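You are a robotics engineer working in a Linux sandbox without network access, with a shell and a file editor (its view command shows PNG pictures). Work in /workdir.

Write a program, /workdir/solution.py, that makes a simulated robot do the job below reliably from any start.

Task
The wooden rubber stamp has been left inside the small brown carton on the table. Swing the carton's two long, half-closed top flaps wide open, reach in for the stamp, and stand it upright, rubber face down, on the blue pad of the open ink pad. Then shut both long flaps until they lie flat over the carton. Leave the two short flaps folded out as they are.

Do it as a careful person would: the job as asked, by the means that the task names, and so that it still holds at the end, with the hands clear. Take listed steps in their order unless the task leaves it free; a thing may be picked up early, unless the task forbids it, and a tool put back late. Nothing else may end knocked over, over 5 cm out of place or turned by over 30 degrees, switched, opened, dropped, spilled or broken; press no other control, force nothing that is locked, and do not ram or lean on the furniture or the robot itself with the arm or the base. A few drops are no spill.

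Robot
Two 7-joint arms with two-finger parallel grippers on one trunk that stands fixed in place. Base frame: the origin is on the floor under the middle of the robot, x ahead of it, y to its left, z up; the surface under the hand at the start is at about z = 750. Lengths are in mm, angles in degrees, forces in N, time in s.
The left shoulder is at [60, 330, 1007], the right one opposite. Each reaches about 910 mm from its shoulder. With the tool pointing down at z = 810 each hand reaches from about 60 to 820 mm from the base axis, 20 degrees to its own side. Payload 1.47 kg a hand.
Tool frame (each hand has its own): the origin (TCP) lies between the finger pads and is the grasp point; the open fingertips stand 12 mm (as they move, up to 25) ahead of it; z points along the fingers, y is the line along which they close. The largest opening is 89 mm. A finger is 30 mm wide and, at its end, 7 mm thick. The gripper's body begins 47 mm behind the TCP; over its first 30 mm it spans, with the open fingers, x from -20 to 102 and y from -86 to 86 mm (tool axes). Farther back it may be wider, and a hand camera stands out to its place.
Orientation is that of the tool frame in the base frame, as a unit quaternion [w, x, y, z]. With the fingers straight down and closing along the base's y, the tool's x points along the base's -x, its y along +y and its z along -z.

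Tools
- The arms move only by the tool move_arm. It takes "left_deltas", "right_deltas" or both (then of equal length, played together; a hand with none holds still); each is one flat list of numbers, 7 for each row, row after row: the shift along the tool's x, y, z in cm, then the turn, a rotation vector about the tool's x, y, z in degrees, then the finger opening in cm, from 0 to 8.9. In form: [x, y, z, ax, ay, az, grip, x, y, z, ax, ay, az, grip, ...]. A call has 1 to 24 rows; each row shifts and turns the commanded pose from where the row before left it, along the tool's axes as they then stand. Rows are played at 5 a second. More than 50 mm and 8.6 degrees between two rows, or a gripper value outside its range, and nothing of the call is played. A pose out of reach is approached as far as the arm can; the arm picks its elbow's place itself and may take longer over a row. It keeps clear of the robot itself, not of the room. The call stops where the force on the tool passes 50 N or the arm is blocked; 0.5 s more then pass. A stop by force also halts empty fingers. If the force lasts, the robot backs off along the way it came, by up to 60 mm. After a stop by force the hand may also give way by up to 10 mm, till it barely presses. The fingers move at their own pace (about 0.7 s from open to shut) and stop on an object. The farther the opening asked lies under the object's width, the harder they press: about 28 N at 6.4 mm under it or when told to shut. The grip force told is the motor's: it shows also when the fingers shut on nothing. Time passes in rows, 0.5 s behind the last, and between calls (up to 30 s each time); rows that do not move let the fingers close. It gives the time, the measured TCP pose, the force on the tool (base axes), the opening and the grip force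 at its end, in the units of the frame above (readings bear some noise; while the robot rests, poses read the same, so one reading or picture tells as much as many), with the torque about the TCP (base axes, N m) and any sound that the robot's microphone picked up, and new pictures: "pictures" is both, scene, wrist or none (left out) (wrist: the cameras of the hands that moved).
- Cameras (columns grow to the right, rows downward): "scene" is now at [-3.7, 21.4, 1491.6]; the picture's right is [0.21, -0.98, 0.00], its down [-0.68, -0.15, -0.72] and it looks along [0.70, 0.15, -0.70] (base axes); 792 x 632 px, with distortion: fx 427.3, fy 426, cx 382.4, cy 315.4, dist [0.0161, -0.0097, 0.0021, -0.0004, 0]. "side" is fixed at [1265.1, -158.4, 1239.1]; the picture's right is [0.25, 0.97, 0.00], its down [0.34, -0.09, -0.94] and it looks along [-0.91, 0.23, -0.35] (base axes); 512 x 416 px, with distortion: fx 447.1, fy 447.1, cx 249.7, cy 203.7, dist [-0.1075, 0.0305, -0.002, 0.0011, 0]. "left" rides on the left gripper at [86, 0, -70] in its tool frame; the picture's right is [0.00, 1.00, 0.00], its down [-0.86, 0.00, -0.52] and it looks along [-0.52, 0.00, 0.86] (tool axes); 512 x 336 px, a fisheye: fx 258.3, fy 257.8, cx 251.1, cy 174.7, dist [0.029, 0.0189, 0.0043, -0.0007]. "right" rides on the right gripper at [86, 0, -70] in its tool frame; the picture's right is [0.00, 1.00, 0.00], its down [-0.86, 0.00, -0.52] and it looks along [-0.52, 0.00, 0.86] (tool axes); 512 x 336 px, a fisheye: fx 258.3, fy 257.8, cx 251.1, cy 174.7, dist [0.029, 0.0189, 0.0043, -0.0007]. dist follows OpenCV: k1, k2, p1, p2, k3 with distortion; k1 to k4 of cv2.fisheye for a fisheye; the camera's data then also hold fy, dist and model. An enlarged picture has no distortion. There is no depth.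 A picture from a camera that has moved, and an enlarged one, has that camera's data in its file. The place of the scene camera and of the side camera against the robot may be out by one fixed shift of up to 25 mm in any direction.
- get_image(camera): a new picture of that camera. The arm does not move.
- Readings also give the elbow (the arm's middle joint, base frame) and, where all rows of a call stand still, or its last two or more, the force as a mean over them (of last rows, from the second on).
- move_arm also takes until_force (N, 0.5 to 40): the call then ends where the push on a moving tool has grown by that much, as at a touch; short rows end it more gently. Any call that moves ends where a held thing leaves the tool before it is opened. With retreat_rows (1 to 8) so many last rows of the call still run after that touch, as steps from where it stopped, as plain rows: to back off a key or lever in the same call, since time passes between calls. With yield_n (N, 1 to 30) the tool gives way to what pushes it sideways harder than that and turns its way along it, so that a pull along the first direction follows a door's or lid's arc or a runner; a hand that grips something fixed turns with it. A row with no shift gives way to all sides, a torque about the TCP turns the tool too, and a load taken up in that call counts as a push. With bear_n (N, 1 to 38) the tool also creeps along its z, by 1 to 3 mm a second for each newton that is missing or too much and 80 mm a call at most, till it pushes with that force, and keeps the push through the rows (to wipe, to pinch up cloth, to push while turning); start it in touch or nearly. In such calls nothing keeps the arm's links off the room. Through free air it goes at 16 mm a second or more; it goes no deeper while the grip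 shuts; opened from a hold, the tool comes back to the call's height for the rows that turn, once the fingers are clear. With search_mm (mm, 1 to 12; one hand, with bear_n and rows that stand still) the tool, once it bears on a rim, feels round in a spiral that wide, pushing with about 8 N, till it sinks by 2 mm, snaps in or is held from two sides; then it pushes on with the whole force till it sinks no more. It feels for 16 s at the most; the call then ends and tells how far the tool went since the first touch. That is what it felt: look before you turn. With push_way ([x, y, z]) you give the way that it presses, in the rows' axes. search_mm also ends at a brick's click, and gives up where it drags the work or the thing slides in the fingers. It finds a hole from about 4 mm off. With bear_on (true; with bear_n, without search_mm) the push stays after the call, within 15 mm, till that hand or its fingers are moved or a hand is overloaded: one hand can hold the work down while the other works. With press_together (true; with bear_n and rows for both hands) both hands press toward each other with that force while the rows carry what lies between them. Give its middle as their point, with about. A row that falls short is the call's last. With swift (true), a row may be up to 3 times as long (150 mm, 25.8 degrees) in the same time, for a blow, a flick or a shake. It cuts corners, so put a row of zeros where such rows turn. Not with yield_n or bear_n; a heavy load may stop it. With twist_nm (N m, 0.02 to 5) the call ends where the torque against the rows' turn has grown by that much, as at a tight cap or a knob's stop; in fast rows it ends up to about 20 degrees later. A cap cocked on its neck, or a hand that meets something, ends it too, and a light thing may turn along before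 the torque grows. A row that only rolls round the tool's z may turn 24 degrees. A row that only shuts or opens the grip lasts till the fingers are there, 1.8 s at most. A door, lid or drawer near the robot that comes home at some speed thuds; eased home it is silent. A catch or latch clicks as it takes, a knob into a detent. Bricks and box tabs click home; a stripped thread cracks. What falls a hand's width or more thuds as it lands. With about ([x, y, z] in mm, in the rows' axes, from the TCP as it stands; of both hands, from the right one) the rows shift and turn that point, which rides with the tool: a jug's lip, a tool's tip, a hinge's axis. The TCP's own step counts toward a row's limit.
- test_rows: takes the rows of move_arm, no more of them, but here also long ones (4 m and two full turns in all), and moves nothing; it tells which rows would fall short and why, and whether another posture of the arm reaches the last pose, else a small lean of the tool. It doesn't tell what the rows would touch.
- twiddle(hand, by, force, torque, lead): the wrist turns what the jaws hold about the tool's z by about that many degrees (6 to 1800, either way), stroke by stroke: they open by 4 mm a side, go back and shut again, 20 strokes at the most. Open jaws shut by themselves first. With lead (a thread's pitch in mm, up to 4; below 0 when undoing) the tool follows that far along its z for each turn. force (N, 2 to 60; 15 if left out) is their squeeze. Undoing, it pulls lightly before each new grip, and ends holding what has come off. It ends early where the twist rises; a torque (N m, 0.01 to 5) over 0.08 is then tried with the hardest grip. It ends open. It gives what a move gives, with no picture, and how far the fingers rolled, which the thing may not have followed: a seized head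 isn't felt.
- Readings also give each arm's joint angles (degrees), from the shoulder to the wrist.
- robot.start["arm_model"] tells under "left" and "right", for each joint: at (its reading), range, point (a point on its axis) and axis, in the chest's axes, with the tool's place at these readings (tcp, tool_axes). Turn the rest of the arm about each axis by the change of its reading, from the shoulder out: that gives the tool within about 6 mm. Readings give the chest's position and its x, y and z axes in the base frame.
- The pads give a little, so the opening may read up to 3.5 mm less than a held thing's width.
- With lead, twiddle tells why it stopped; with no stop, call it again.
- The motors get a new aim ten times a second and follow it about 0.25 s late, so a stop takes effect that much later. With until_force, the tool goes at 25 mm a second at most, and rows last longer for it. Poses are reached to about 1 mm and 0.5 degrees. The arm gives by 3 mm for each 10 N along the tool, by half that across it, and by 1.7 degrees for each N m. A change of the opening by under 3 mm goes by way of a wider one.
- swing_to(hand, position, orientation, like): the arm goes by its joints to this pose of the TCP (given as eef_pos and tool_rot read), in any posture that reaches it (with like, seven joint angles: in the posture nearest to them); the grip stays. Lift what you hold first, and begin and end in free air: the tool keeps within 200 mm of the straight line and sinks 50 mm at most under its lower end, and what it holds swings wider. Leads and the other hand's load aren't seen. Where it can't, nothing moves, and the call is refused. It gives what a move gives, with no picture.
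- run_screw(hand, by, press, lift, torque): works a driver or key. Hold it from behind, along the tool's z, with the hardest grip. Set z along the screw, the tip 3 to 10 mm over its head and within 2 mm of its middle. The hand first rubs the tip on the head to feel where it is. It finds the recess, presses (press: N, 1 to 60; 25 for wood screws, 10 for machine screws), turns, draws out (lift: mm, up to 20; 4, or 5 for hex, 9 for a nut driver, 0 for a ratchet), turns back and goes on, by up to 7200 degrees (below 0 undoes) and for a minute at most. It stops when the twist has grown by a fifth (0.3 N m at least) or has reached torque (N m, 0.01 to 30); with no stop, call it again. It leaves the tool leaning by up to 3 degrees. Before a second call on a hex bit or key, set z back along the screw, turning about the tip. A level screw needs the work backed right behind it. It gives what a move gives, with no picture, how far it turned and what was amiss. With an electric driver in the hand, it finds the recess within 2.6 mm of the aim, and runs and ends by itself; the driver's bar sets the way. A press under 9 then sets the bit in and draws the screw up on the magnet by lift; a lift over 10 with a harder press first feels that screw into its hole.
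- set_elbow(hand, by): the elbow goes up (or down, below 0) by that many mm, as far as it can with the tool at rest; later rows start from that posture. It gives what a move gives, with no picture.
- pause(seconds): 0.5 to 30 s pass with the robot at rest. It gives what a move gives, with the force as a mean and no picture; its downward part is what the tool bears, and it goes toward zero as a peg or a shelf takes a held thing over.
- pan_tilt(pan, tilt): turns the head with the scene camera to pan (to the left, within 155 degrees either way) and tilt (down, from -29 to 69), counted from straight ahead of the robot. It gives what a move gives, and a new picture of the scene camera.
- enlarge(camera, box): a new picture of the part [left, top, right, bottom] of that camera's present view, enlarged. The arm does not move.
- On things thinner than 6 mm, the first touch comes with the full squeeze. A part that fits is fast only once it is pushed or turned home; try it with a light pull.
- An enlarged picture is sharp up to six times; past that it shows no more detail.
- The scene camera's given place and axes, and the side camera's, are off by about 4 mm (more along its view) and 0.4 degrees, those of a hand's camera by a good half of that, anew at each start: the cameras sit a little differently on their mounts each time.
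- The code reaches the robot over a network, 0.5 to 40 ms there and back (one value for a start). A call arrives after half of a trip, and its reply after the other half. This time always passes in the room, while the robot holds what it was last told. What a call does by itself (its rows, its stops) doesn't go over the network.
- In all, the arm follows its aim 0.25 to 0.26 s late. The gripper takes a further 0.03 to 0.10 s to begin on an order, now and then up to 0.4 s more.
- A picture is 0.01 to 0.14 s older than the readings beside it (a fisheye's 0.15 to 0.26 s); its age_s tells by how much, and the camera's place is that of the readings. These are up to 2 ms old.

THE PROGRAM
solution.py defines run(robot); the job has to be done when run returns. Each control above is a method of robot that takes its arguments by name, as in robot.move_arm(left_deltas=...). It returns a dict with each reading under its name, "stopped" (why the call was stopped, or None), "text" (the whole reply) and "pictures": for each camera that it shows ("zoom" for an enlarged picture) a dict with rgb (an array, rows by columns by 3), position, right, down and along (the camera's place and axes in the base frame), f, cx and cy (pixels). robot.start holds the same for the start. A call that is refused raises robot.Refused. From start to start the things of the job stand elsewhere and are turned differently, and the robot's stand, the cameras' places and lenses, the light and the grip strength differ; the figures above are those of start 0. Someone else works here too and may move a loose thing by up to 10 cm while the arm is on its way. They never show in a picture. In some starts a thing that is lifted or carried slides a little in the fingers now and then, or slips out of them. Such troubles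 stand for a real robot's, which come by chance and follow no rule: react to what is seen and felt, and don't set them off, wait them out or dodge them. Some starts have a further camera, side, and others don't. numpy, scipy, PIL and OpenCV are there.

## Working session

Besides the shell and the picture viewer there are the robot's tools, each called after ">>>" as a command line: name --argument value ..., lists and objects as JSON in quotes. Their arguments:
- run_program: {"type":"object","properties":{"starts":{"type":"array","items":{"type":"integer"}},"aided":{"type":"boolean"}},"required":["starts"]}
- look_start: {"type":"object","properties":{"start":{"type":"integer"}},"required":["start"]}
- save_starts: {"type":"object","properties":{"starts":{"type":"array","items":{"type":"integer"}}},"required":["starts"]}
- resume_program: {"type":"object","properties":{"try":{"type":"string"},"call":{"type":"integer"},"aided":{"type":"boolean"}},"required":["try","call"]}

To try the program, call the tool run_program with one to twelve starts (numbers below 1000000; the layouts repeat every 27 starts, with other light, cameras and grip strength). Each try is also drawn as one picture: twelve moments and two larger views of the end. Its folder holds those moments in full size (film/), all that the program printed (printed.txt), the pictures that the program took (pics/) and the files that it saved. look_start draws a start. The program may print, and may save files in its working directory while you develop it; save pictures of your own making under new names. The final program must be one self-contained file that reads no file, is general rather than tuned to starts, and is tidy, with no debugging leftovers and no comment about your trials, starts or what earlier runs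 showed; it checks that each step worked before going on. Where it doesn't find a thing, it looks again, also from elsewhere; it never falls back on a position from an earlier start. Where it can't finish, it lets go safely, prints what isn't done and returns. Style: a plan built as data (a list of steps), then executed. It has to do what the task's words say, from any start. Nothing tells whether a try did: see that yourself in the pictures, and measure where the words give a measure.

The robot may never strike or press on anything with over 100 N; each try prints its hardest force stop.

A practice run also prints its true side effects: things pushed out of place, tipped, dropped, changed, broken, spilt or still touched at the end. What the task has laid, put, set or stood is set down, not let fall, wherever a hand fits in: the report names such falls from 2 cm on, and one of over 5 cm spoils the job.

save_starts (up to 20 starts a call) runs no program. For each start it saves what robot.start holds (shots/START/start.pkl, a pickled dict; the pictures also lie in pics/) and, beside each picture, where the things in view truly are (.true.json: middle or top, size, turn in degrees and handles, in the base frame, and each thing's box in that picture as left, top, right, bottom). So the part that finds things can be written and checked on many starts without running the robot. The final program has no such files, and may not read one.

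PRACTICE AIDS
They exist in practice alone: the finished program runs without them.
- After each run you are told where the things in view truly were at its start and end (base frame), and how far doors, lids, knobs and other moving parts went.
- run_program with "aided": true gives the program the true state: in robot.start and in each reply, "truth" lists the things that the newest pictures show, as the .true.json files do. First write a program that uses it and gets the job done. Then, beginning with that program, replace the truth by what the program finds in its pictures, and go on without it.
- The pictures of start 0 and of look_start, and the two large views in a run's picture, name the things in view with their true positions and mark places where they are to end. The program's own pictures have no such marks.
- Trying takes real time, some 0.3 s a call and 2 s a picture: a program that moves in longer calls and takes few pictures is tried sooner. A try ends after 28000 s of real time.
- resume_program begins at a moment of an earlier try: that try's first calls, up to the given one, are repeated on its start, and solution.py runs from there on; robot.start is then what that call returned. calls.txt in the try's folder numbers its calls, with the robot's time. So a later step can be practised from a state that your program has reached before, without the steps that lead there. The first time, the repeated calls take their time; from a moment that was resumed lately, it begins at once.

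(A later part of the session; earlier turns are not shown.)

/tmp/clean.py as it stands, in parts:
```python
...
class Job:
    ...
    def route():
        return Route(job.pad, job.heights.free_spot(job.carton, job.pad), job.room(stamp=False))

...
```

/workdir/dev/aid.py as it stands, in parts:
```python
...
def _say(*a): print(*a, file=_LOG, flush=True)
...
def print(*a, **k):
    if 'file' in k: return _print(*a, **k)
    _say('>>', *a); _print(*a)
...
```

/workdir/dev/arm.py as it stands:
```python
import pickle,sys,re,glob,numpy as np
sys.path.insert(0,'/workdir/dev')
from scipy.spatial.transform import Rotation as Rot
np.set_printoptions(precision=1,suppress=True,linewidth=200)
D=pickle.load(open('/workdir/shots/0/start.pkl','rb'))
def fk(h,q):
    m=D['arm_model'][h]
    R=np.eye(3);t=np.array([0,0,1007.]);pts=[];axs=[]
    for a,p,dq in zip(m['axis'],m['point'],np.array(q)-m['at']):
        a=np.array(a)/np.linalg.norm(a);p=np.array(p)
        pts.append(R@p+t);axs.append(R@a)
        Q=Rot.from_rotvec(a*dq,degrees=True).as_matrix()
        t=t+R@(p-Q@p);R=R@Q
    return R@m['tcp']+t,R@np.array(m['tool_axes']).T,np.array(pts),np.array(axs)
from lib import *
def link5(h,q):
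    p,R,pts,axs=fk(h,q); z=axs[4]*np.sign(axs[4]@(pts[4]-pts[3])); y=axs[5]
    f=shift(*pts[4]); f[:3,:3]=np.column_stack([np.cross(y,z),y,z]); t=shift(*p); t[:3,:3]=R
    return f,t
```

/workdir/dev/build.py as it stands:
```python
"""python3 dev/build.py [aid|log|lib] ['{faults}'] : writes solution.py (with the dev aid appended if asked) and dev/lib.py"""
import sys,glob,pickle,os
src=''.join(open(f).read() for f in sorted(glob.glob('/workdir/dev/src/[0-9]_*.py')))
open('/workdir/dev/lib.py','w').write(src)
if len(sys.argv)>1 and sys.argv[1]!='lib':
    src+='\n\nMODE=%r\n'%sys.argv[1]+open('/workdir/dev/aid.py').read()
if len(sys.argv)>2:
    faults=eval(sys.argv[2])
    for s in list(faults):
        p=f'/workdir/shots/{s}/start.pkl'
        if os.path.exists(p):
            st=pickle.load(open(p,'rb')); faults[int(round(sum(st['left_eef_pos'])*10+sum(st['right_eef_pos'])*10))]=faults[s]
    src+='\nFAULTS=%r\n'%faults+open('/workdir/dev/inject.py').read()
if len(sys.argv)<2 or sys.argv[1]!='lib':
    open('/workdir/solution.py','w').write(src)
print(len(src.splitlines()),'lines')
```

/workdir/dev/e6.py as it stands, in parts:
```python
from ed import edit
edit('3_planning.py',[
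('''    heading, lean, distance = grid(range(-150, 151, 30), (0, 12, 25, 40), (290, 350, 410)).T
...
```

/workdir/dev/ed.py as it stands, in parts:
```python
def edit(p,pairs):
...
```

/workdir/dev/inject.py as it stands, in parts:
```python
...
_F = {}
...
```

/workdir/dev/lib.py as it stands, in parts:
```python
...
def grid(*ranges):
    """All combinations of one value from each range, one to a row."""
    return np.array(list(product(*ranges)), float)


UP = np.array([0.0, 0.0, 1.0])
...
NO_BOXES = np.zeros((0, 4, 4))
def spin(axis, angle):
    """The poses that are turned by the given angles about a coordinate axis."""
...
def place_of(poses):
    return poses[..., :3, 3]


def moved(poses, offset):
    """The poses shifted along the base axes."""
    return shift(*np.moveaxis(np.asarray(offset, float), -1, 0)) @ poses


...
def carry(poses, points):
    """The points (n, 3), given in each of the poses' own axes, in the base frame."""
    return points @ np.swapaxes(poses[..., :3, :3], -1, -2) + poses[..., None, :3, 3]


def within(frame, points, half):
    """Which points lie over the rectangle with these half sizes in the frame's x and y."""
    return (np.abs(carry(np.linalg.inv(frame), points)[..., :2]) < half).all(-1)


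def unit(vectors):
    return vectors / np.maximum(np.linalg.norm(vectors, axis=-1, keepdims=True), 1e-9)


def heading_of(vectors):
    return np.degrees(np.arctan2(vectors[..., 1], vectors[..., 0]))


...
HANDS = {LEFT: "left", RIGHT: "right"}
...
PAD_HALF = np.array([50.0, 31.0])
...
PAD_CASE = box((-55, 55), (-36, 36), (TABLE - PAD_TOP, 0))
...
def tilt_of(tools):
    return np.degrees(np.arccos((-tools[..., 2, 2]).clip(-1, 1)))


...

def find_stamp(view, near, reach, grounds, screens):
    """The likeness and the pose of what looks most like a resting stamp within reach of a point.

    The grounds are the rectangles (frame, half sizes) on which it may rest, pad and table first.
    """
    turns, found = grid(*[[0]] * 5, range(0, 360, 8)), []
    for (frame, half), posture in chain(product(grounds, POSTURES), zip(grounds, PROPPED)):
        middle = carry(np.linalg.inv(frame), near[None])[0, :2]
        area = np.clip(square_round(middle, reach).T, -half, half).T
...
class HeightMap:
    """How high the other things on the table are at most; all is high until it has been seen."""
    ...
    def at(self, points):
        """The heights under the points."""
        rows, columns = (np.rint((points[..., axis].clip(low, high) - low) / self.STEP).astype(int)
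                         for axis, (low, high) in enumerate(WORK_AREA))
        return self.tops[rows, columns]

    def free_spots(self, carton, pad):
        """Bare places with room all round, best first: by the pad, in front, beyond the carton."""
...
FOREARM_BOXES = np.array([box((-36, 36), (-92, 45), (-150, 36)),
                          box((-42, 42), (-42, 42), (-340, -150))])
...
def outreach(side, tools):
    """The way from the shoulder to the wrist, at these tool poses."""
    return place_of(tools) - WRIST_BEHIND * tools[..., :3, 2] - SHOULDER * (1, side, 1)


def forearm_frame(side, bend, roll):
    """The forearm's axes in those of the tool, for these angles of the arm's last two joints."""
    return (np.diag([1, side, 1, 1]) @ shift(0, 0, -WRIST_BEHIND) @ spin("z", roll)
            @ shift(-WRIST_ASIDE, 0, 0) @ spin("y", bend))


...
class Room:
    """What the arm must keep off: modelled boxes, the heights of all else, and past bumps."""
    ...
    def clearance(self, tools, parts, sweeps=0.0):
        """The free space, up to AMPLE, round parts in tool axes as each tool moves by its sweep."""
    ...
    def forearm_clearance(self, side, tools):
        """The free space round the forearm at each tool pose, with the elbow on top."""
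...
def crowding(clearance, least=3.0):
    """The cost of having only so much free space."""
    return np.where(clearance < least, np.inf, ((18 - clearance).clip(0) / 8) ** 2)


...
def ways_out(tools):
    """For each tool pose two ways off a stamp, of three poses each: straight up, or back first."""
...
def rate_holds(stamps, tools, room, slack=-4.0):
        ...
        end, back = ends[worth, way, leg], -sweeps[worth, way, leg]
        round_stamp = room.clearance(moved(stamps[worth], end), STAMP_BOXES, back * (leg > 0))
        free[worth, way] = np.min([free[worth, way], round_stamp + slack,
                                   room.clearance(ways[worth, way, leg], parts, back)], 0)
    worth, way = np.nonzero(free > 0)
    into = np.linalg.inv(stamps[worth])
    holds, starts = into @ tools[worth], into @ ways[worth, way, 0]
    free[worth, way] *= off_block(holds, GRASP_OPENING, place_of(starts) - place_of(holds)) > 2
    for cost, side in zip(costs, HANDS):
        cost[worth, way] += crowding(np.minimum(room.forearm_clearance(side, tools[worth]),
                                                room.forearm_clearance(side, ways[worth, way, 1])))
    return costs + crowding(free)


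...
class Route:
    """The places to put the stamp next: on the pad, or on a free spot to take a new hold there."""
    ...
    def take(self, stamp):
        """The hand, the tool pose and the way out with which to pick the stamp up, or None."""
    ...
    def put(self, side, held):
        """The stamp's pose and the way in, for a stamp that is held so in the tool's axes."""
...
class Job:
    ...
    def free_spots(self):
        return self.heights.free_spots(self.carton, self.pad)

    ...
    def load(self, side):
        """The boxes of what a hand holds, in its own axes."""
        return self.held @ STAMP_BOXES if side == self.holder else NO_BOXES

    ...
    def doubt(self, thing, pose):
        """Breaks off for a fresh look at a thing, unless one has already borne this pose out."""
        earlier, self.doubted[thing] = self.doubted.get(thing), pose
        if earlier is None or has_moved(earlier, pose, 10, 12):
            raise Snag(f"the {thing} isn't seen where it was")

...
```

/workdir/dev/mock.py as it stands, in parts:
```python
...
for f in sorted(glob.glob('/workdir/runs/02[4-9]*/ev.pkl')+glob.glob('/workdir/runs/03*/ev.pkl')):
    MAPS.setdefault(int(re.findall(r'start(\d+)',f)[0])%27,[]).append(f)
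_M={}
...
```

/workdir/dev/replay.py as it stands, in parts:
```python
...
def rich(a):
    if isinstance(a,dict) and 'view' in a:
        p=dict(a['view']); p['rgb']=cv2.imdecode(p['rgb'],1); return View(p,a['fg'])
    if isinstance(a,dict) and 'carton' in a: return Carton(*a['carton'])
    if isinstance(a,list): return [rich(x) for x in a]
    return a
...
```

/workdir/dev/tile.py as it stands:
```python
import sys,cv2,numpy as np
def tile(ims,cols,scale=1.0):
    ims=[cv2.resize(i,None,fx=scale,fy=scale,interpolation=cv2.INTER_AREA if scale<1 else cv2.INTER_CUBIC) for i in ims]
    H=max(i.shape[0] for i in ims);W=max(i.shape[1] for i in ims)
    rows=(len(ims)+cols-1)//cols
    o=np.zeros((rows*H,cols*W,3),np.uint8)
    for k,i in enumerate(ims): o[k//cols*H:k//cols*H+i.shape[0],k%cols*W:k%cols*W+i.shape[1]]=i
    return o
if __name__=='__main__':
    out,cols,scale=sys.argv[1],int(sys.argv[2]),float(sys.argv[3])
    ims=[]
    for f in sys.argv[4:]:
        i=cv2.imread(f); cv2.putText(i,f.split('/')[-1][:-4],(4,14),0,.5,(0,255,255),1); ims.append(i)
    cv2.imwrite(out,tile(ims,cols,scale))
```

>>> run_program --starts '[43,269638,36,42,3,9]' --aided true

```text
start 43: the program ran to its end; ended at 444 s after 238 calls; force stops 0; side effects: none; picture: runs/043_start43/film.png
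truly, at the start (base frame, mm): small carton front flap middle [650.0, -149.0, 911.0], turned to 42.0 degrees (shut 0.0, open 170.0); small carton back flap middle [650.0, -31.0, 911.0], turned to 42.0 degrees (shut 0.0, open 170.0); rubber stamp middle [650.0, -90.0, 790.0], turned -90.0 degrees; ink pad top [585.0, 77.0, 764.0], turned -19.0 degrees; small carton left flap middle [485.0, -90.0, 880.0], turned to 170.0 degrees (shut 0.0, open 170.0); wire nippers middle [420.0, 235.0, 754.0], turned -94.0 degrees; blue nipper grip middle [454.0, 230.0, 754.0], turned to 22.0 degrees (shut 22.0, open 0.0); ink pad middle [597.0, 111.0, 758.0], turned -19.0 degrees; notebook middle [451.0, 450.0, 890.0], turned -86.0 degrees; notebook middle [453.0, 457.0, 903.0], turned -87.0 degrees; notebook middle [448.0, 455.0, 896.0], turned -86.0 degrees; notebook middle [456.0, 461.0, 909.0], turned -86.0 degrees; top blue notebook cover middle [456.0, 463.0, 912.0], turned to -0.0 degrees (shut 0.0, open 178.0); notebook middle [451.0, 448.0, 883.0], turned -85.0 degrees; notebook middle [452.0, 445.0, 877.0], turned -85.0 degrees; notebook middle [451.0, 440.0, 864.0], turned -86.0 degrees
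truly, at the end (base frame, mm): small carton front flap middle [650.0, -136.0, 882.0], turned to -0.0 degrees (shut 0.0, open 170.0); small carton back flap middle [650.0, -44.0, 882.0], turned to -0.0 degrees (shut 0.0, open 170.0); rubber stamp middle [582.0, 75.0, 800.0], turned -18.0 degrees; ink pad top [586.0, 76.0, 764.0], turned -19.0 degrees; small carton left flap middle [485.0, -90.0, 880.0], turned to 170.0 degrees (shut 0.0, open 170.0); ink pad middle [597.0, 111.0, 758.0], turned -19.0 degrees; small carton middle [650.0, -90.0, 815.0], turned 0.0 degrees; blue nipper grip middle [454.0, 230.0, 754.0], turned to 22.0 degrees (shut 22.0, open 0.0); wire nippers middle [420.0, 235.0, 754.0], turned -94.0 degrees; small carton right flap middle [815.0, -90.0, 880.0], turned to 170.0 degrees (shut 0.0, open 170.0); wire nippers middle [707.0, -355.0, 754.0], turned 180.0 degrees; red nipper grip middle [704.0, -389.0, 754.0], turned to 22.0 degrees (shut 22.0, open 0.0); notebook middle [451.0, 450.0, 890.0], turned -86.0 degrees; notebook middle [452.0, 445.0, 877.0], turned -85.0 degrees; notebook middle [453.0, 457.0, 903.0], turned -87.0 degrees; notebook middle [451.0, 448.0, 883.0], turned -85.0 degrees
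truly, parts that move: small carton front flap turns from 0 (shut) to 170 (open) degrees: 42 at the start, -0 to 165.6 on the way, -0 at the end; small carton back flap turns from 0 (shut) to 170 (open) degrees: 42 at the start, -0 to 166.4 on the way, -0 at the end; small carton left flap turns from 0 (shut) to 170 (open) degrees: 170 at the start, 170 to 170 on the way, 170 at the end; blue nipper grip turns from 22 (shut) to 0 (open) degrees: 22 at the start, 22 to 22 on the way, 22 at the end; top blue notebook cover turns from 0 (shut) to 178 (open) degrees: -0 at the start, -0 to -0 on the way, -0 at the end; small carton right flap turns from 0 (shut) to 170 (open) degrees: 170 at the start, 170 to 170 on the way, 170 at the end; red nipper grip turns from 22 (shut) to 0 (open) degrees: 22 at the start, 22 to 22 on the way, 22 at the end; top pink notebook cover turns from 0 (shut) to 178 (open) degrees: -0 at the start, -0 to -0 on the way, -0 at the end
stand the stamp on the ink pad: the left forearm has no room there
stand the stamp on the ink pad: the left forearm has no room there
stand the stamp on the ink pad: the left forearm has no room there
Done.

start 269638: the program ran to its end; ended at 294 s after 179 calls; force stops 0; side effects: none; picture: runs/043_start269638/film.png
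truly, at the start (base frame, mm): small carton front flap middle [650.0, -149.0, 911.0], turned to 42.0 degrees (shut 0.0, open 170.0); small carton back flap middle [650.0, -31.0, 911.0], turned to 42.0 degrees (shut 0.0, open 170.0); rubber stamp middle [650.0, -90.0, 790.0], turned -90.0 degrees; ink pad top [585.0, 77.0, 764.0], turned -19.0 degrees; small carton left flap middle [485.0, -90.0, 880.0], turned to 170.0 degrees (shut 0.0, open 170.0); wire nippers middle [420.0, 235.0, 754.0], turned -94.0 degrees; blue nipper grip middle [454.0, 230.0, 754.0], turned to 22.0 degrees (shut 22.0, open 0.0); ink pad middle [597.0, 111.0, 758.0], turned -19.0 degrees; notebook middle [453.0, 457.0, 903.0], turned -87.0 degrees; notebook middle [451.0, 450.0, 890.0], turned -86.0 degrees; notebook middle [448.0, 455.0, 896.0], turned -86.0 degrees; notebook middle [456.0, 461.0, 909.0], turned -86.0 degrees; top blue notebook cover middle [456.0, 463.0, 912.0], turned to -0.0 degrees (shut 0.0, open 178.0); notebook middle [451.0, 448.0, 883.0], turned -85.0 degrees; small carton middle [650.0, -90.0, 815.0], turned 0.0 degrees; notebook middle [452.0, 445.0, 877.0], turned -85.0 degrees
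truly, at the end (base frame, mm): small carton front flap middle [649.0, -134.0, 882.0], turned to -0.0 degrees (shut 0.0, open 170.0); small carton back flap middle [650.0, -42.0, 882.0], turned to -0.0 degrees (shut 0.0, open 170.0); rubber stamp middle [584.0, 71.0, 800.0], turned -19.0 degrees; ink pad top [586.0, 76.0, 764.0], turned -19.0 degrees; small carton left flap middle [485.0, -87.0, 880.0], turned to 170.0 degrees (shut 0.0, open 170.0); ink pad middle [597.0, 110.0, 758.0], turned -19.0 degrees; small carton middle [650.0, -88.0, 815.0], turned 0.0 degrees; blue nipper grip middle [454.0, 230.0, 754.0], turned to 22.0 degrees (shut 22.0, open 0.0); wire nippers middle [420.0, 235.0, 754.0], turned -94.0 degrees; small carton right flap middle [814.0, -89.0, 880.0], turned to 170.0 degrees (shut 0.0, open 170.0); wire nippers middle [707.0, -355.0, 754.0], turned 180.0 degrees; red nipper grip middle [704.0, -389.0, 754.0], turned to 22.0 degrees (shut 22.0, open 0.0); notebook middle [451.0, 450.0, 890.0], turned -86.0 degrees; notebook middle [452.0, 445.0, 877.0], turned -85.0 degrees; notebook middle [453.0, 457.0, 903.0], turned -87.0 degrees; notebook middle [451.0, 448.0, 883.0], turned -85.0 degrees
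truly, parts that move: small carton front flap turns from 0 (shut) to 170 (open) degrees: 42 at the start, -0 to 166.9 on the way, -0 at the end; small carton back flap turns from 0 (shut) to 170 (open) degrees: 42 at the start, -0 to 165.9 on the way, -0 at the end; small carton left flap turns from 0 (shut) to 170 (open) degrees: 170 at the start, 170 to 170 on the way, 170 at the end; blue nipper grip turns from 22 (shut) to 0 (open) degrees: 22 at the start, 22 to 22 on the way, 22 at the end; top blue notebook cover turns from 0 (shut) to 178 (open) degrees: -0 at the start, -0 to -0 on the way, -0 at the end; small carton right flap turns from 0 (shut) to 170 (open) degrees: 170 at the start, 170 to 170 on the way, 170 at the end; red nipper grip turns from 22 (shut) to 0 (open) degrees: 22 at the start, 22 to 22 on the way, 22 at the end; top pink notebook cover turns from 0 (shut) to 178 (open) degrees: -0 at the start, -0 to -0 on the way, -0 at the end
Done.

start 36: the program ran to its end; ended at 289 s after 185 calls; force stops 0; side effects: none; picture: runs/043_start36/film.png
truly, at the start (base frame, mm): small carton front flap middle [600.0, -99.0, 911.0], turned to 42.0 degrees (shut 0.0, open 170.0); small carton back flap middle [600.0, 19.0, 911.0], turned to 42.0 degrees (shut 0.0, open 170.0); rubber stamp middle [600.0, -40.0, 790.0], turned -90.0 degrees; ink pad top [742.0, 135.0, 764.0], turned 62.0 degrees; small carton left flap middle [435.0, -40.0, 880.0], turned to 170.0 degrees (shut 0.0, open 170.0); wire nippers middle [370.0, 285.0, 754.0], turned -94.0 degrees; blue nipper grip middle [404.0, 280.0, 754.0], turned to 22.0 degrees (shut 22.0, open 0.0); small carton middle [600.0, -40.0, 815.0], turned 0.0 degrees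; wire offcut middle [334.0, 332.0, 754.0], turned -30.0 degrees; wire offcut middle [338.0, 345.0, 754.0], turned -80.0 degrees; wire offcut middle [330.0, 360.0, 754.0], turned 30.0 degrees; wire nippers middle [657.0, -305.0, 754.0], turned 180.0 degrees; notebook middle [401.0, 500.0, 890.0], turned -86.0 degrees; notebook middle [403.0, 507.0, 903.0], turned -87.0 degrees; notebook middle [406.0, 511.0, 909.0], turned -86.0 degrees; notebook middle [398.0, 505.0, 896.0], turned -86.0 degrees
truly, at the end (base frame, mm): small carton front flap middle [600.0, -86.0, 882.0], turned to -0.0 degrees (shut 0.0, open 170.0); small carton back flap middle [600.0, 6.0, 882.0], turned to -0.0 degrees (shut 0.0, open 170.0); rubber stamp middle [738.0, 131.0, 800.0], turned -119.0 degrees; ink pad top [742.0, 135.0, 764.0], turned 62.0 degrees; small carton right flap middle [765.0, -40.0, 880.0], turned to 170.0 degrees (shut 0.0, open 170.0); small carton left flap middle [435.0, -40.0, 880.0], turned to 170.0 degrees (shut 0.0, open 170.0); ink pad middle [710.0, 152.0, 758.0], turned 62.0 degrees; small carton middle [600.0, -40.0, 815.0], turned 0.0 degrees; wire nippers middle [657.0, -305.0, 754.0], turned 180.0 degrees; red nipper grip middle [654.0, -339.0, 754.0], turned to 22.0 degrees (shut 22.0, open 0.0); duster middle [768.0, 403.0, 754.0]; top pink notebook cover middle [675.0, -439.0, 783.0], turned to -0.0 degrees (shut 0.0, open 178.0); notebook middle [665.0, -441.0, 780.0], turned -90.0 degrees; notebook middle [666.0, -443.0, 773.0], turned -89.0 degrees; notebook middle [666.0, -442.0, 766.0], turned -90.0 degrees; scrap tub middle [1040.0, 100.0, 779.0], turned -90.0 degrees
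truly, parts that move: small carton front flap turns from 0 (shut) to 170 (open) degrees: 42 at the start, -0 to 166.9 on the way, -0 at the end; small carton back flap turns from 0 (shut) to 170 (open) degrees: 42 at the start, -0 to 166.1 on the way, -0 at the end; small carton left flap turns from 0 (shut) to 170 (open) degrees: 170 at the start, 170 to 170 on the way, 170 at the end; blue nipper grip turns from 22 (shut) to 0 (open) degrees: 22 at the start, 22 to 22 on the way, 22 at the end; top blue notebook cover turns from 0 (shut) to 178 (open) degrees: -0 at the start, -0 to -0 on the way, -0 at the end; small carton right flap turns from 0 (shut) to 170 (open) degrees: 170 at the start, 170 to 170 on the way, 170 at the end; red nipper grip turns from 22 (shut) to 0 (open) degrees: 22 at the start, 22 to 22 on the way, 22 at the end; top pink notebook cover turns from 0 (shut) to 178 (open) degrees: -0 at the start, -0 to -0 on the way, -0 at the end
Done.

start 42: the program ran to its end; ended at 293 s after 185 calls; force stops 0; side effects: none; picture: runs/043_start42/film.png
truly, at the start (base frame, mm): small carton front flap middle [650.0, -149.0, 911.0], turned to 42.0 degrees (shut 0.0, open 170.0); small carton back flap middle [650.0, -31.0, 911.0], turned to 42.0 degrees (shut 0.0, open 170.0); rubber stamp middle [650.0, -90.0, 790.0], turned -90.0 degrees; ink pad top [633.0, 96.0, 764.0], turned -85.0 degrees; small carton left flap middle [485.0, -90.0, 880.0], turned to 170.0 degrees (shut 0.0, open 170.0); top blue notebook cover middle [456.0, 463.0, 912.0], turned to -0.0 degrees (shut 0.0, open 178.0); notebook middle [456.0, 461.0, 909.0], turned -86.0 degrees; notebook middle [453.0, 457.0, 903.0], turned -87.0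 degrees; notebook middle [448.0, 455.0, 896.0], turned -86.0 degrees; notebook middle [451.0, 450.0, 890.0], turned -86.0 degrees; wire nippers middle [420.0, 235.0, 754.0], turned -94.0 degrees; notebook middle [451.0, 448.0, 883.0], turned -85.0 degrees; notebook middle [452.0, 445.0, 877.0], turned -85.0 degrees; notebook middle [453.0, 444.0, 870.0], turned -86.0 degrees; blue nipper grip middle [454.0, 230.0, 754.0], turned to 22.0 degrees (shut 22.0, open 0.0); notebook middle [451.0, 440.0, 864.0], turned -86.0 degrees
truly, at the end (base frame, mm): small carton front flap middle [650.0, -136.0, 882.0], turned to -0.0 degrees (shut 0.0, open 170.0); small carton back flap middle [650.0, -44.0, 882.0], turned to -0.0 degrees (shut 0.0, open 170.0); rubber stamp middle [634.0, 98.0, 800.0], turned 96.0 degrees; ink pad top [634.0, 95.0, 764.0], turned -84.0 degrees; small carton left flap middle [485.0, -90.0, 880.0], turned to 170.0 degrees (shut 0.0, open 170.0); ink pad middle [670.0, 99.0, 758.0], turned -84.0 degrees; small carton middle [650.0, -90.0, 815.0], turned 0.0 degrees; small carton right flap middle [815.0, -90.0, 880.0], turned to 170.0 degrees (shut 0.0, open 170.0); blue nipper grip middle [454.0, 230.0, 754.0], turned to 22.0 degrees (shut 22.0, open 0.0); wire nippers middle [420.0, 235.0, 754.0], turned -94.0 degrees; wire nippers middle [707.0, -355.0, 754.0], turned 180.0 degrees; notebook middle [456.0, 461.0, 909.0], turned -86.0 degrees; notebook middle [451.0, 450.0, 890.0], turned -86.0 degrees; notebook middle [453.0, 457.0, 903.0], turned -87.0 degrees; top blue notebook cover middle [456.0, 463.0, 912.0], turned to -0.0 degrees (shut 0.0, open 178.0); notebook middle [452.0, 445.0, 877.0], turned -85.0 degrees
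truly, parts that move: small carton front flap turns from 0 (shut) to 170 (open) degrees: 42 at the start, -0 to 166.4 on the way, -0 at the end; small carton back flap turns from 0 (shut) to 170 (open) degrees: 42 at the start, -0 to 166.7 on the way, -0 at the end; small carton left flap turns from 0 (shut) to 170 (open) degrees: 170 at the start, 170 to 170 on the way, 170 at the end; top blue notebook cover turns from 0 (shut) to 178 (open) degrees: -0 at the start, -0 to -0 on the way, -0 at the end; blue nipper grip turns from 22 (shut) to 0 (open) degrees: 22 at the start, 22 to 22 on the way, 22 at the end; small carton right flap turns from 0 (shut) to 170 (open) degrees: 170 at the start, 170 to 170 on the way, 170 at the end; red nipper grip turns from 22 (shut) to 0 (open) degrees: 22 at the start, 22 to 22 on the way, 22 at the end; top pink notebook cover turns from 0 (shut) to 178 (open) degrees: -0 at the start, -0 to -0 on the way, -0 at the end
Done.

start 3: the program ran to its end; ended at 245 s after 163 calls; force stops 0; side effects: none; picture: runs/043_start3/film.png
truly, at the start (base frame, mm): small carton front flap middle [650.0, -99.0, 911.0], turned to 42.0 degrees (shut 0.0, open 170.0); small carton back flap middle [650.0, 19.0, 911.0], turned to 42.0 degrees (shut 0.0, open 170.0); rubber stamp middle [650.0, -40.0, 790.0], turned -90.0 degrees; ink pad top [736.0, 177.0, 764.0], turned 116.0 degrees; small carton left flap middle [485.0, -40.0, 880.0], turned to 170.0 degrees (shut 0.0, open 170.0); wire nippers middle [420.0, 285.0, 754.0], turned -94.0 degrees
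truly, at the end (base frame, mm): small carton front flap middle [650.0, -85.0, 882.0], turned to -0.0 degrees (shut 0.0, open 170.0); small carton back flap middle [650.0, 7.0, 882.0], turned to -0.0 degrees (shut 0.0, open 170.0); rubber stamp middle [735.0, 176.0, 800.0], turned -73.0 degrees; ink pad top [736.0, 177.0, 764.0], turned 116.0 degrees; small carton left flap middle [485.0, -38.0, 880.0], turned to 170.0 degrees (shut 0.0, open 170.0); ink pad middle [703.0, 161.0, 758.0], turned 116.0 degrees; small carton right flap middle [815.0, -39.0, 880.0], turned to 170.0 degrees (shut 0.0, open 170.0); small carton middle [650.0, -39.0, 815.0], turned 0.0 degrees; wire nippers middle [707.0, -305.0, 754.0], turned 180.0 degrees; duster middle [818.0, 403.0, 754.0]; blue nipper grip middle [454.0, 280.0, 754.0], turned to 22.0 degrees (shut 22.0, open 0.0); red nipper grip middle [704.0, -339.0, 754.0], turned to 22.0 degrees (shut 22.0, open 0.0); wire nippers middle [420.0, 285.0, 754.0], turned -94.0 degrees; notebook middle [456.0, 511.0, 909.0], turned -86.0 degrees; top blue notebook cover middle [456.0, 513.0, 912.0], turned to -0.0 degrees (shut 0.0, open 178.0); top pink notebook cover middle [725.0, -439.0, 783.0], turned to -0.0 degrees (shut 0.0, open 178.0)
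truly, parts that move: small carton front flap turns from 0 (shut) to 170 (open) degrees: 42 at the start, -0 to 165.9 on the way, -0 at the end; small carton back flap turns from 0 (shut) to 170 (open) degrees: 42 at the start, -0 to 166.4 on the way, -0 at the end; small carton left flap turns from 0 (shut) to 170 (open) degrees: 170 at the start, 170 to 170 on the way, 170 at the end; top blue notebook cover turns from 0 (shut) to 178 (open) degrees: -0 at the start, -0 to -0 on the way, -0 at the end; small carton right flap turns from 0 (shut) to 170 (open) degrees: 170 at the start, 170 to 170 on the way, 170 at the end; blue nipper grip turns from 22 (shut) to 0 (open) degrees: 22 at the start, 22 to 22 on the way, 22 at the end; red nipper grip turns from 22 (shut) to 0 (open) degrees: 22 at the start, 22 to 22 on the way, 22 at the end; top pink notebook cover turns from 0 (shut) to 178 (open) degrees: -0 at the start, -0 to -0 on the way, -0 at the end
Done.

start 9: the program ran to its end; ended at 286 s after 186 calls; force stops 0; side effects: none; picture: runs/043_start9/film.png
truly, at the start (base frame, mm): small carton front flap middle [600.0, -99.0, 911.0], turned to 42.0 degrees (shut 0.0, open 170.0); small carton back flap middle [600.0, 19.0, 911.0], turned to 42.0 degrees (shut 0.0, open 170.0); rubber stamp middle [600.0, -40.0, 790.0], turned -90.0 degrees; ink pad top [742.0, 135.0, 764.0], turned 62.0 degrees; small carton left flap middle [435.0, -40.0, 880.0], turned to 170.0 degrees (shut 0.0, open 170.0); small carton middle [600.0, -40.0, 815.0], turned 0.0 degrees; wire nippers middle [370.0, 285.0, 754.0], turned -94.0 degrees; blue nipper grip middle [404.0, 280.0, 754.0], turned to 22.0 degrees (shut 22.0, open 0.0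); top blue notebook cover middle [406.0, 513.0, 912.0], turned to -0.0 degrees (shut 0.0, open 178.0); notebook middle [406.0, 511.0, 909.0], turned -86.0 degrees; notebook middle [403.0, 507.0, 903.0], turned -87.0 degrees; notebook middle [398.0, 505.0, 896.0], turned -86.0 degrees; notebook middle [401.0, 500.0, 890.0], turned -86.0 degrees; notebook middle [401.0, 498.0, 883.0], turned -85.0 degrees; notebook middle [402.0, 495.0, 877.0], turned -85.0 degrees; notebook middle [403.0, 494.0, 870.0], turned -86.0 degrees
truly, at the end (base frame, mm): small carton front flap middle [600.0, -87.0, 882.0], turned to -0.0 degrees (shut 0.0, open 170.0); small carton back flap middle [599.0, 5.0, 882.0], turned to -0.0 degrees (shut 0.0, open 170.0); rubber stamp middle [735.0, 137.0, 800.0], turned -121.0 degrees; ink pad top [743.0, 135.0, 764.0], turned 62.0 degrees; small carton right flap middle [764.0, -41.0, 880.0], turned to 170.0 degrees (shut 0.0, open 170.0); small carton left flap middle [435.0, -42.0, 880.0], turned to 170.0 degrees (shut 0.0, open 170.0); ink pad middle [711.0, 152.0, 758.0], turned 62.0 degrees; small carton middle [600.0, -41.0, 815.0], turned 0.0 degrees; wire nippers middle [657.0, -305.0, 754.0], turned 180.0 degrees; red nipper grip middle [654.0, -339.0, 754.0], turned to 22.0 degrees (shut 22.0, open 0.0); duster middle [768.0, 403.0, 754.0]; top pink notebook cover middle [675.0, -439.0, 783.0], turned to -0.0 degrees (shut 0.0, open 178.0); notebook middle [665.0, -441.0, 780.0], turned -90.0 degrees; notebook middle [666.0, -443.0, 773.0], turned -89.0 degrees; notebook middle [666.0, -442.0, 766.0], turned -90.0 degrees; scrap tub middle [1040.0, 100.0, 779.0], turned -90.0 degrees
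truly, parts that move: small carton front flap turns from 0 (shut) to 170 (open) degrees: 42 at the start, -0 to 165.5 on the way, -0 at the end; small carton back flap turns from 0 (shut) to 170 (open) degrees: 42 at the start, -0 to 165.8 on the way, -0 at the end; small carton left flap turns from 0 (shut) to 170 (open) degrees: 170 at the start, 170 to 170 on the way, 170 at the end; blue nipper grip turns from 22 (shut) to 0 (open) degrees: 22 at the start, 22 to 22 on the way, 22 at the end; top blue notebook cover turns from 0 (shut) to 178 (open) degrees: -0 at the start, -0 to -0 on the way, -0 at the end; small carton right flap turns from 0 (shut) to 170 (open) degrees: 170 at the start, 170 to 170 on the way, 170 at the end; red nipper grip turns from 22 (shut) to 0 (open) degrees: 22 at the start, 22 to 22 on the way, 22 at the end; top pink notebook cover turns from 0 (shut) to 178 (open) degrees: -0 at the start, -0 to -0 on the way, -0 at the end
Done.
```

```bash
cd /workdir; python3 dev/build.py; export OMP_NUM_THREADS=1 OPENBLAS_NUM_THREADS=1; python3 dev/t_arm.py '043*' | cut -c1-130; grep -h -E "FAULTS|INJECT" runs/043_start{3,9}/log.txt; grep -n -B5 -A2 "no room there" runs/043_start43/log.txt | cut -c1-100;  grep -c "set_e" runs/043*/log.txt
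```

```text
1927 lines
222
24 043_start36 9 97 1 [561 276 810] h-105 t40 [-45, 39, 42, 108, 14, 58, -120] blue
36 043_start43 16 100 1 [623 186 917] h-108 t70 [-21, 49, 21, 76, 46, 92, -125] purple
50 043_start269638 16 91 1 [596 254 810] h-166 t45 [6, 50, -19, 77, 44, 94, 32] purple
51 043_start269638 16 68 1 [647 -89 818] h0 t30 [37, 46, 2, 84, -39, 32, 68] carton
54 043_start42 15 80 1 [590 222 813] h-75 t15 [-22, 26, 30, 117, 3, 36, -72] blue
57 043_start43 16 68 1 [647 -89 816] h0 t30 [37, 46, 3, 83, -40, 33, 69] carton
63 043_start9 9 68 1 [597 -41 814] h0 t30 [35, 34, 2, 103, -48, 25, 77] carton
79 043_start3 3 110 1 [638 153 881] h-75 t54 [3, 26, -1, 109, 74, 55, -124] blue
83 043_start43 16 158 1 [585  85 825] h-126 t46 [7, 33, 4, 104, 56, 58, 55] blue
84 043_start269638 16 126 1 [640 102 882] h-75 t55 [30, 30, -26, 107, 85, 61, -124] blue
89 043_start36 9 68 1 [596 -41 816] h0 t15 [28, 38, 11, 93, -25, 40, 54] carton
91 043_start42 15 71 1 [649 -90 816] h-30 t15 [22, 51, 20, 73, -24, 44, 18] carton
FAULTS 3 30027 {'pad': (60, 50, 15)}
INJECT pad
FAULTS 9 29987 {'pad': (-70, 30, -10)}
INJECT pad
68-  91 146s move_ l [585 255 809] h46 t70 w31.0 g27 F1.7 J [ 19  31  11 124 -97  71 152] e1230  kno
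69-  92 148s move_ l [586 257 957] h45 t69 w31.0 g28 F0.8 J [ 17   9  13 128 -88  67 134] e1286  kno
70-  94 151s move_ l [599 232 944] h-5 t25 w31.0 g28 F0.8 J [  6   2   5 128  -5  25   9] e1298  kno
71-  95 154s move_ l [610 211 930] h-57 t25 w31.0 g28 F0.8 J [ -3  10  10 117  28  40 -70] e1285  kn
72-  96 156s move_ l [622 187 916] h-108 t69 w31.0 g28 F1.2 J [ -21   49   21   77   46   92 -126] e
73:>> stand the stamp on the ink pad: the left forearm has no room there
74-  98 173s move_ l [621 186 917] h-108 t69 w31.0 g28 F0.3 J [ -21   48   21   77   46   92 -126] e
75:>> stand the stamp on the ink pad: the left forearm has no room there
76-  100 188s move_ l [623 186 917] h-108 t70 w31.0 g28 F1.1 J [ -21   49   21   76   46   92 -125] 
77:>> stand the stamp on the ink pad: the left forearm has no room there
78-  102 206s move_ l [611 209 932] h-57 t25 w31.0 g28 F1.2 J [ -3  10  10 116  28  40 -70] e1285  k
79-  103 209s move_ l [599 234 948] h-6 t25 w31.0 g28 F1.1 J [  5   2   5 128  -5  25   8] e1298  kn
runs/043_start269638/log.txt:0
runs/043_start3/log.txt:0
runs/043_start36/log.txt:1
runs/043_start42/log.txt:1
runs/043_start43/log.txt:0
runs/043_start9/log.txt:0
```

```bash
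cd /workdir/dev; export OMP_NUM_THREADS=1 OPENBLAS_NUM_THREADS=1; cat arm.py | head -30; cat > t_43.py <<'E'
from replay import *
from arm import link5
d=pickle.load(open('/workdir/runs/043_start43/ev.pkl','rb'))
hm=HeightMap(); hm.tops=d['tops']; hm.bare=d['bare']
carton=[rich(x['result']) for x in d['ev'] if x['fn']=='fit_carton' and x['result'] and x['n']<96][-1]
pad=[x['result'] for x in d['ev'] if x['fn']=='fit_pad' and x['result'] is not None and x['n']<96][-1]
f,t=link5('left',[-21,49,21,77,46,92,-126]); print(t,f, t@forearm_frame(1,92,-126))
way=ways_out(t[None])[0,1]; tool=moved(t,place_of(t)-place_of(way[-1])); way=ways_out(tool[None])[0,1]
ahead=np.array([*way[::-1],tool])
for name,room in (('map',Room(NO_BOXES,hm)),('all',Room(np.concatenate([carton.boxes,[pad@PAD_CASE]]),hm))):
    print(name,room.clearance(ahead,forearm_frame(1,92,-126)@FOREARM_BOXES),room.forearm_clearance(1,ahead))
p=carry(ahead[:,None]@(forearm_frame(1,92,-126)@FOREARM_BOXES),grid(*[(-1,0,1)]*3)).reshape(-1,3); g=p[:,2]-hm.at(p); k=g.argsort()[:4]; print(p[k],g[k])
falls=unit(outreach(1,ahead)-400*UP); falls=(falls[:,None]@ahead[:,:3,:3])[:,0]; print(np.degrees(np.arccos(falls[:,2])),heading_of(falls))
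E
python3 t_43.py
```

```text
import pickle,sys,re,glob,numpy as np
sys.path.insert(0,'/workdir/dev')
from scipy.spatial.transform import Rotation as Rot
np.set_printoptions(precision=1,suppress=True,linewidth=200)
D=pickle.load(open('/workdir/shots/0/start.pkl','rb'))
def fk(h,q):
    m=D['arm_model'][h]
    R=np.eye(3);t=np.array([0,0,1007.]);pts=[];axs=[]
    for a,p,dq in zip(m['axis'],m['point'],np.array(q)-m['at']):
        a=np.array(a)/np.linalg.norm(a);p=np.array(p)
        pts.append(R@p+t);axs.append(R@a)
        Q=Rot.from_rotvec(a*dq,degrees=True).as_matrix()
        t=t+R@(p-Q@p);R=R@Q
    return R@m['tcp']+t,R@np.array(m['tool_axes']).T,np.array(pts),np.array(axs)
from lib import *
def link5(h,q):
    p,R,pts,axs=fk(h,q); z=axs[4]*np.sign(axs[4]@(pts[4]-pts[3])); y=axs[5]
    f=shift(*pts[4]); f[:3,:3]=np.column_stack([np.cross(y,z),y,z]); t=shift(*p); t[:3,:3]=R
    return f,t
[[ -0.1  -0.9  -0.3 617.8]
 [ -0.3   0.3  -0.9 183.1]
 [  0.9  -0.   -0.3 913.5]
 [  0.    0.    0.    1. ]] [[  -0.3   -0.5    0.8  632.2]
 [  -0.9    0.5   -0.1  408.1]
 [  -0.4   -0.8   -0.5 1039.5]
 [   0.     0.     0.     1. ]] [[   0.3    0.5    0.8  632.2]
 [   0.9   -0.5   -0.1  408.3]
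 [   0.4    0.8   -0.5 1039.5]
 [   0.     0.     0.     1. ]]
map [ 25.   -0.7 -40.8  -9.7] [ 25.   20.7 -24.8  18.2]
all [ 25.   -0.7 -40.8  -9.7] [ 25.   20.7 -24.8  18.2]
[[511.7 364.6 919.2]
 [427.  354.2 960.3]
 [433.5 369.4 969.3]
 [451.8 421.2 969.3]] [-40.8  -9.7  -0.7  -0.7]
[99.4 96.9 93.3 89.2] [-130.  -133.4 -132.4 -132.6]
```

```bash
cd /workdir; export OMP_NUM_THREADS=1 OPENBLAS_NUM_THREADS=1; cp dev/lib.py dev/lib_old.py; cat > /tmp/e.py <<'E'
import sys; sys.path.insert(0,'/workdir/dev')
from ed import edit
edit('3_planning.py',[('''    for cost, side in zip(costs, HANDS):
        cost[worth, way] += crowding(np.minimum(room.forearm_clearance(side, tools[worth]),
                                                room.forearm_clearance(side, ways[worth, way, 1])))
''','''    stages = [tools[worth], *np.swapaxes(ways[worth, way], 0, 1)]
    for cost, side in zip(costs, HANDS):
        cost[worth, way] += crowding(np.min([room.forearm_clearance(side, at) for at in stages], 0))
''')])
E
python3 /tmp/e.py; python3 dev/build.py; awk 'length>100' solution.py; cat dev/t_routes2.py
```

```text
1927 lines
import sys,pickle,time
sys.path.insert(0,'/workdir/dev')
import lib,lib_old
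from lib import *
M=pickle.load(open('dev/maps.pkl','rb'))
def desc(t):
    a=t[:3,2]; b=[6*np.sqrt(strain(1,x[None],True)-strain(1,x[None]))[0] for x in (t,moved(t,150*UP))]
    return 'h%d t%d%s B%.0f'%(heading_of(t[:3,0]+a),np.degrees(np.arccos(-a[2])),'' if t[2,0]>=0 else 'b',np.nan_to_num(max(b)))
for s in list(map(int,sys.argv[2:])) or sorted(M):
  for var in sys.argv[1].split(','):
    L=lib_old if var=='old' else lib
    carton,pad=Carton(*M[s]['carton'][:3],167,167),M[s]['pad']; hm=L.HeightMap(); hm.tops,hm.bare=M[s]['new']
    if var=='fat': hm.tops=ndimage.grey_dilation(hm.tops,3)
    dx,dy=carton.x-650,carton.y+90
    stacks=np.array([box((368+dx,531+dx),(390+dy,515+dy),(750,912)),box((649+dx,800+dx),(520+dy,630+dy),(750,951))])
    flat=L.HeightMap(); flat.tops=np.zeros_like(flat.tops); lib.AMPLE=99; far=lib.Room(stacks,flat)
    def free(tool,way):
        lib.AMPLE=99; r=far.clearance(subdivide([tool,*way],10,5),hand_boxes(48)).min(); lib.AMPLE=25.; return '%.0f'%r
    lib.AMPLE=25.
    room=L.Room(np.concatenate([carton.boxes,[pad@PAD_CASE]]),hm)
    t=time.time(); route=L.Route(pad,hm.free_spots(carton,pad),room); stamp=carton.frame@shift(0,0,4)@spin("z",-90); out=[]
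    for k in range(4):
        side,tool,way=route.take(stamp); out.append('take %s %s w%d %s'%(HANDS[side][0],desc(tool),np.linalg.norm(way[0,:2,3]-tool[:2,3])>5,free(tool,way)))
        held=np.linalg.inv(tool)@stamp; stamp,way=route.put(side,held); tool=moved(stamp,4*UP)@np.linalg.inv(held)
        out.append('put %s %s w%d %s'%(stamp[:2,3].round().astype(int),desc(tool),np.linalg.norm(way[0,:2,3]-tool[:2,3])>5,free(tool,way)))
        if stamp[2,3]>760 and stamp[2,2]>.9 and within(pad,place_of(stamp)[None],PAD_HALF).all(): break
    print(s,var,'%.0fs'%(time.time()-t),' | '.join(out),flush=True)
```

```bash
cd /workdir; export OMP_NUM_THREADS=1 OPENBLAS_NUM_THREADS=1; cat > dev/t_routes3.py <<'E'
from replay import *
import re
def desc(t):
    a=t[:3,2]; return 'h%d t%d%s'%(heading_of(t[:3,0]+a),tilt_of(t),'' if t[2,0]>=0 else 'b')
rng=np.random.default_rng(0)
for f in sorted(glob.glob('/workdir/runs/04[0-9]*/ev.pkl')):
    s=int(re.findall(r'start(\d+)',f)[0])
    if s%27 not in (9,15,16): continue
    d=pickle.load(open(f,'rb')); hm=HeightMap(); hm.tops=d['tops']; hm.bare=d['bare']
    carton=[rich(x['result']) for x in d['ev'] if x['fn']=='fit_carton' and x['result'] and x['n']<66][-1]
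    pad=[x['result'] for x in d['ev'] if x['fn']=='fit_pad' and x['result'] is not None][0]
    stamp=[x['result'] for x in d['ev'] if x['fn']=='find_stamp'][0]
    room=Room(np.concatenate([carton.boxes,[pad@PAD_CASE]]),hm)
    t=time.time(); route=Route(pad,hm.free_spots(carton,pad),room); out=[]
    for k in range(4):
        g=route.take(stamp)
        if g is None: out.append('NONE'); break
        side,tool,way=g; out.append('take %s %s'%(HANDS[side][0],desc(tool)))
        held=np.linalg.inv(tool)@stamp; stamp,way=route.put(side,held); tool=moved(stamp,4*UP)@np.linalg.inv(held)
        out.append('put %s %s'%(stamp[:2,3].round().astype(int),desc(tool)))
        if stamp[2,3]>760 and stamp[2,2]>.9 and within(pad,place_of(stamp)[None],PAD_HALF).all(): break
    fin=route.finishing
    print(f.split('/')[-2],'L%d'%(s%27),'%.0fs'%(time.time()-t),'fin %.1f n%d'%(fin.min(),np.isfinite(fin).sum()),' | '.join(out),flush=True)
E
cd dev; timeout 570 python3 t_routes3.py
```

```text
040_start982141 L16 14s fin 7.0 n126 take l h0 t29 | put [590 250] h44 t29 | take l h56 t51 | put [581  77] h-87 t51
041_start982141 L16 14s fin 6.5 n196 take l h0 t29 | put [590 250] h44 t29 | take l h56 t51 | put [581  77] h-97 t51
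042_start269638 L16 14s fin 4.3 n280 take l h0 t29 | put [590 250] h44 t29 | take l h0 t45b | put [585  77] h0 t45b
042_start36 L9 17s fin 4.6 n158 take l h-59 t14 | put [560 270] h30 t15 | take l h29 t40 | put [741 133] h-88 t40
042_start42 L15 17s fin 2.9 n274 take l h-30 t14 | put [590 220] h-75 t15 | take l h35 t40 | put [633  98] h-94 t40
042_start43 L16 14s fin 5.4 n218 take l h0 t29 | put [590 260] h44 t29 | take l h44 t50 | put [584  78] h-98 t49
042_start982141 L16 13s fin 6.0 n186 take l h0 t29 | put [590 250] h44 t29 | take l h44 t50 | put [581  77] h-99 t49
043_start269638 L16 14s fin 5.5 n234 take l h0 t29 | put [590 250] h44 t29 | take l h44 t59 | put [585  76] h-108 t59
043_start36 L9 15s fin 3.8 n192 take l h-59 t14 | put [560 270] h29 t15 | take l h29 t40 | put [741 134] h-88 t40
043_start42 L15 15s fin 2.9 n268 take l h-30 t14 | put [590 220] h-75 t15 | take l h35 t40 | put [633  97] h-94 t40
043_start43 L16 16s fin 5.5 n202 take l h0 t29 | put [590 260] h44 t30 | take l h44 t70 | put [585  77] h-109 t70
043_start9 L9 16s fin 3.6 n210 take l h0 t29 | put [560 270] h90 t29 | take l h29 t40 | put [741 135] h-88 t40
```

```bash
cd /workdir/dev; export OMP_NUM_THREADS=1 OPENBLAS_NUM_THREADS=1; sed -n '/^class HeightMap/,$p' src/2_vision.py; cat > t_43.py <<'E'
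from replay import *
ims=[]
for r in ('043_start43','043_start269638','043_start36'):
    d=pickle.load(open(f'/workdir/runs/{r}/ev.pkl','rb'))
    hm=HeightMap(); hm.tops=d['tops']; hm.bare=d['bare']
    g=grid(np.arange(850,300,-2),np.arange(700,100,-2),[0]).reshape(275,300,3)
    im=cv2.applyColorMap((hm.at(g)-750).clip(0,255).astype(np.uint8),cv2.COLORMAP_JET); im=cv2.resize(im,None,fx=1.4,fy=1.4,interpolation=0)
    dx,dy=(-50,50) if '36' in r else (0,0)
    for (x0,x1,y0,y1) in ((375,532,400,517),(649,800,520,630)): cv2.rectangle(im,(int((700-y0-dy)*.7),int((850-x0-dx)*.7)),(int((700-y1-dy)*.7),int((850-x1-dx)*.7)),(255,255,255),1)
    cv2.circle(im,(int((700-365)*.7),int((850-512)*.7)),3,(0,0,0),-1); ims.append(im)
cv2.imwrite('t.png',np.hstack(ims))
E
python3 t_43.py
```

```text
class HeightMap:
    """How high the other things on the table are at most; all is high until it has been seen."""
    STEP = 10.0
    LEVELS = TABLE + np.arange(0, 230, 10)
    GROUND = lattice(*WORK_AREA, STEP)

    def __init__(self):
        self.tops = np.full(self.GROUND.shape[:2], self.LEVELS[-1])
        self.bare = np.zeros(self.tops.shape, bool)

    def carve(self, views, carton, pad):
        """Counts as free all space through which the cloth shows in one of the views."""
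        space = self.GROUND[:, :, None] + self.LEVELS[:, None] * UP
        free = np.max([view.shows("lit cloth", space) for view in views], 0) > 0.5
        free[..., -1] = True
        tops = self.LEVELS[free.argmax(-1)]
        self.bare = free[..., 0]
        table = np.zeros(tops.shape, np.uint8)
        cells = np.argwhere(ndimage.binary_opening(self.bare, iterations=2))[:, ::-1]
        cv2.fillConvexPoly(table, cv2.convexHull(cells.astype(np.int32)), 1)
        modelled = (within(carton.frame, self.GROUND, CARTON_HALF + (120, 50))
                    | within(pad, self.GROUND, PAD_HALF + (30, 100)) & (tops < TABLE + 120))
        tall = (table > 0) & ~modelled & (tops > TABLE + 45)
        self.tops = ndimage.grey_dilation(ndimage.grey_opening(np.where(tall, tops, TABLE), 3), 5)

    def at(self, points):
        """The heights under the points."""
        rows, columns = (np.rint((points[..., axis].clip(low, high) - low) / self.STEP).astype(int)
                         for axis, (low, high) in enumerate(WORK_AREA))
        return self.tops[rows, columns]

    def free_spots(self, carton, pad):
        """Bare places with room all round, best first: by the pad, in front, beyond the carton."""
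        def distance_from(cells):
            return ndimage.distance_transform_edt(~cells) * self.STEP

        tall = (self.tops > TABLE) | within(carton.frame, self.GROUND, CARTON_HALF + FLAP_DEPTH)
        taken = ~self.bare | within(pad, self.GROUND, PAD_HALF + (20, 90))
        free = (distance_from(taken) >= 45) & (distance_from(tall) >= 50)
        free &= within(shift(580, 0, 0), self.GROUND, (200, 520))
        places, cramped = self.GROUND[free][:, :2], (140 - distance_from(tall)[free]).clip(0)
        aims = [(580, pad[1, 3]), (400, 0), (520, 2 * carton.y - pad[1, 3])] if free.any() else []
        return [places[(cramped + np.linalg.norm(places - aim, axis=-1) / 2).argmin()]
                for aim in aims]
```

View /workdir/dev/t.png

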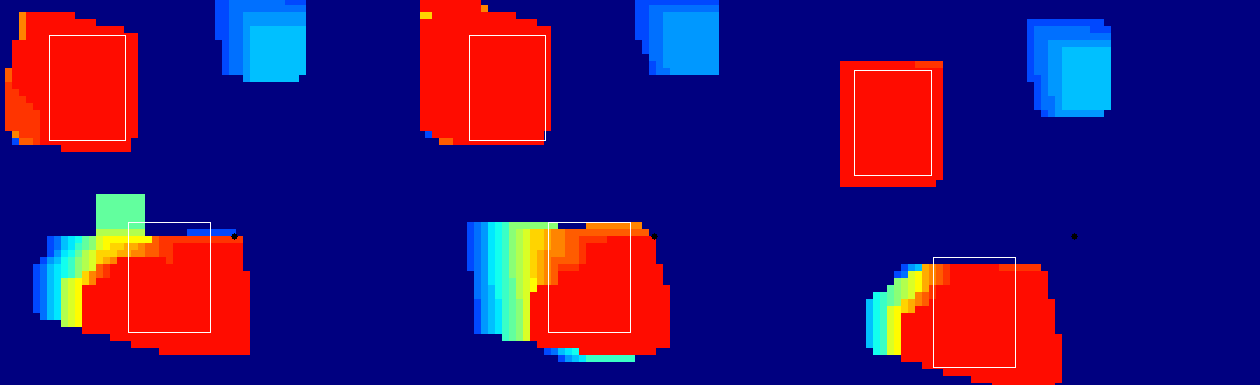

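```bash
cd /workdir; cat >> dev/inject.py <<'E'

_rinit = Route.__init__
def _route_init(self, pad, spots, room):
    if _F.get('pad0'):
        dx, dy, a = _F.pop('pad0'); job = _S['job']; pad = job.pad = moved(job.pad, (dx, dy, 0)) @ spin('z', a); _say('INJECT pad0')
    _rinit(self, pad, spots, room)
Route.__init__ = _route_init
_aim = check_aim
def check_aim(job, stamp):
    _aim(job, stamp)
    if _F.get('doubt') and within(job.pad, place_of(stamp)[None], PAD_HALF).all():
        _F.pop('doubt'); _say('INJECT doubt'); job.doubt('ink pad', job.pad)
E
python3 dev/build.py log "{3:dict(pad0=(-60,70,15)),0:dict(pad0=(70,-30,-20)),16:dict(doubt=1),15:dict(doubt=1)}"
```

```text
2084 lines
```

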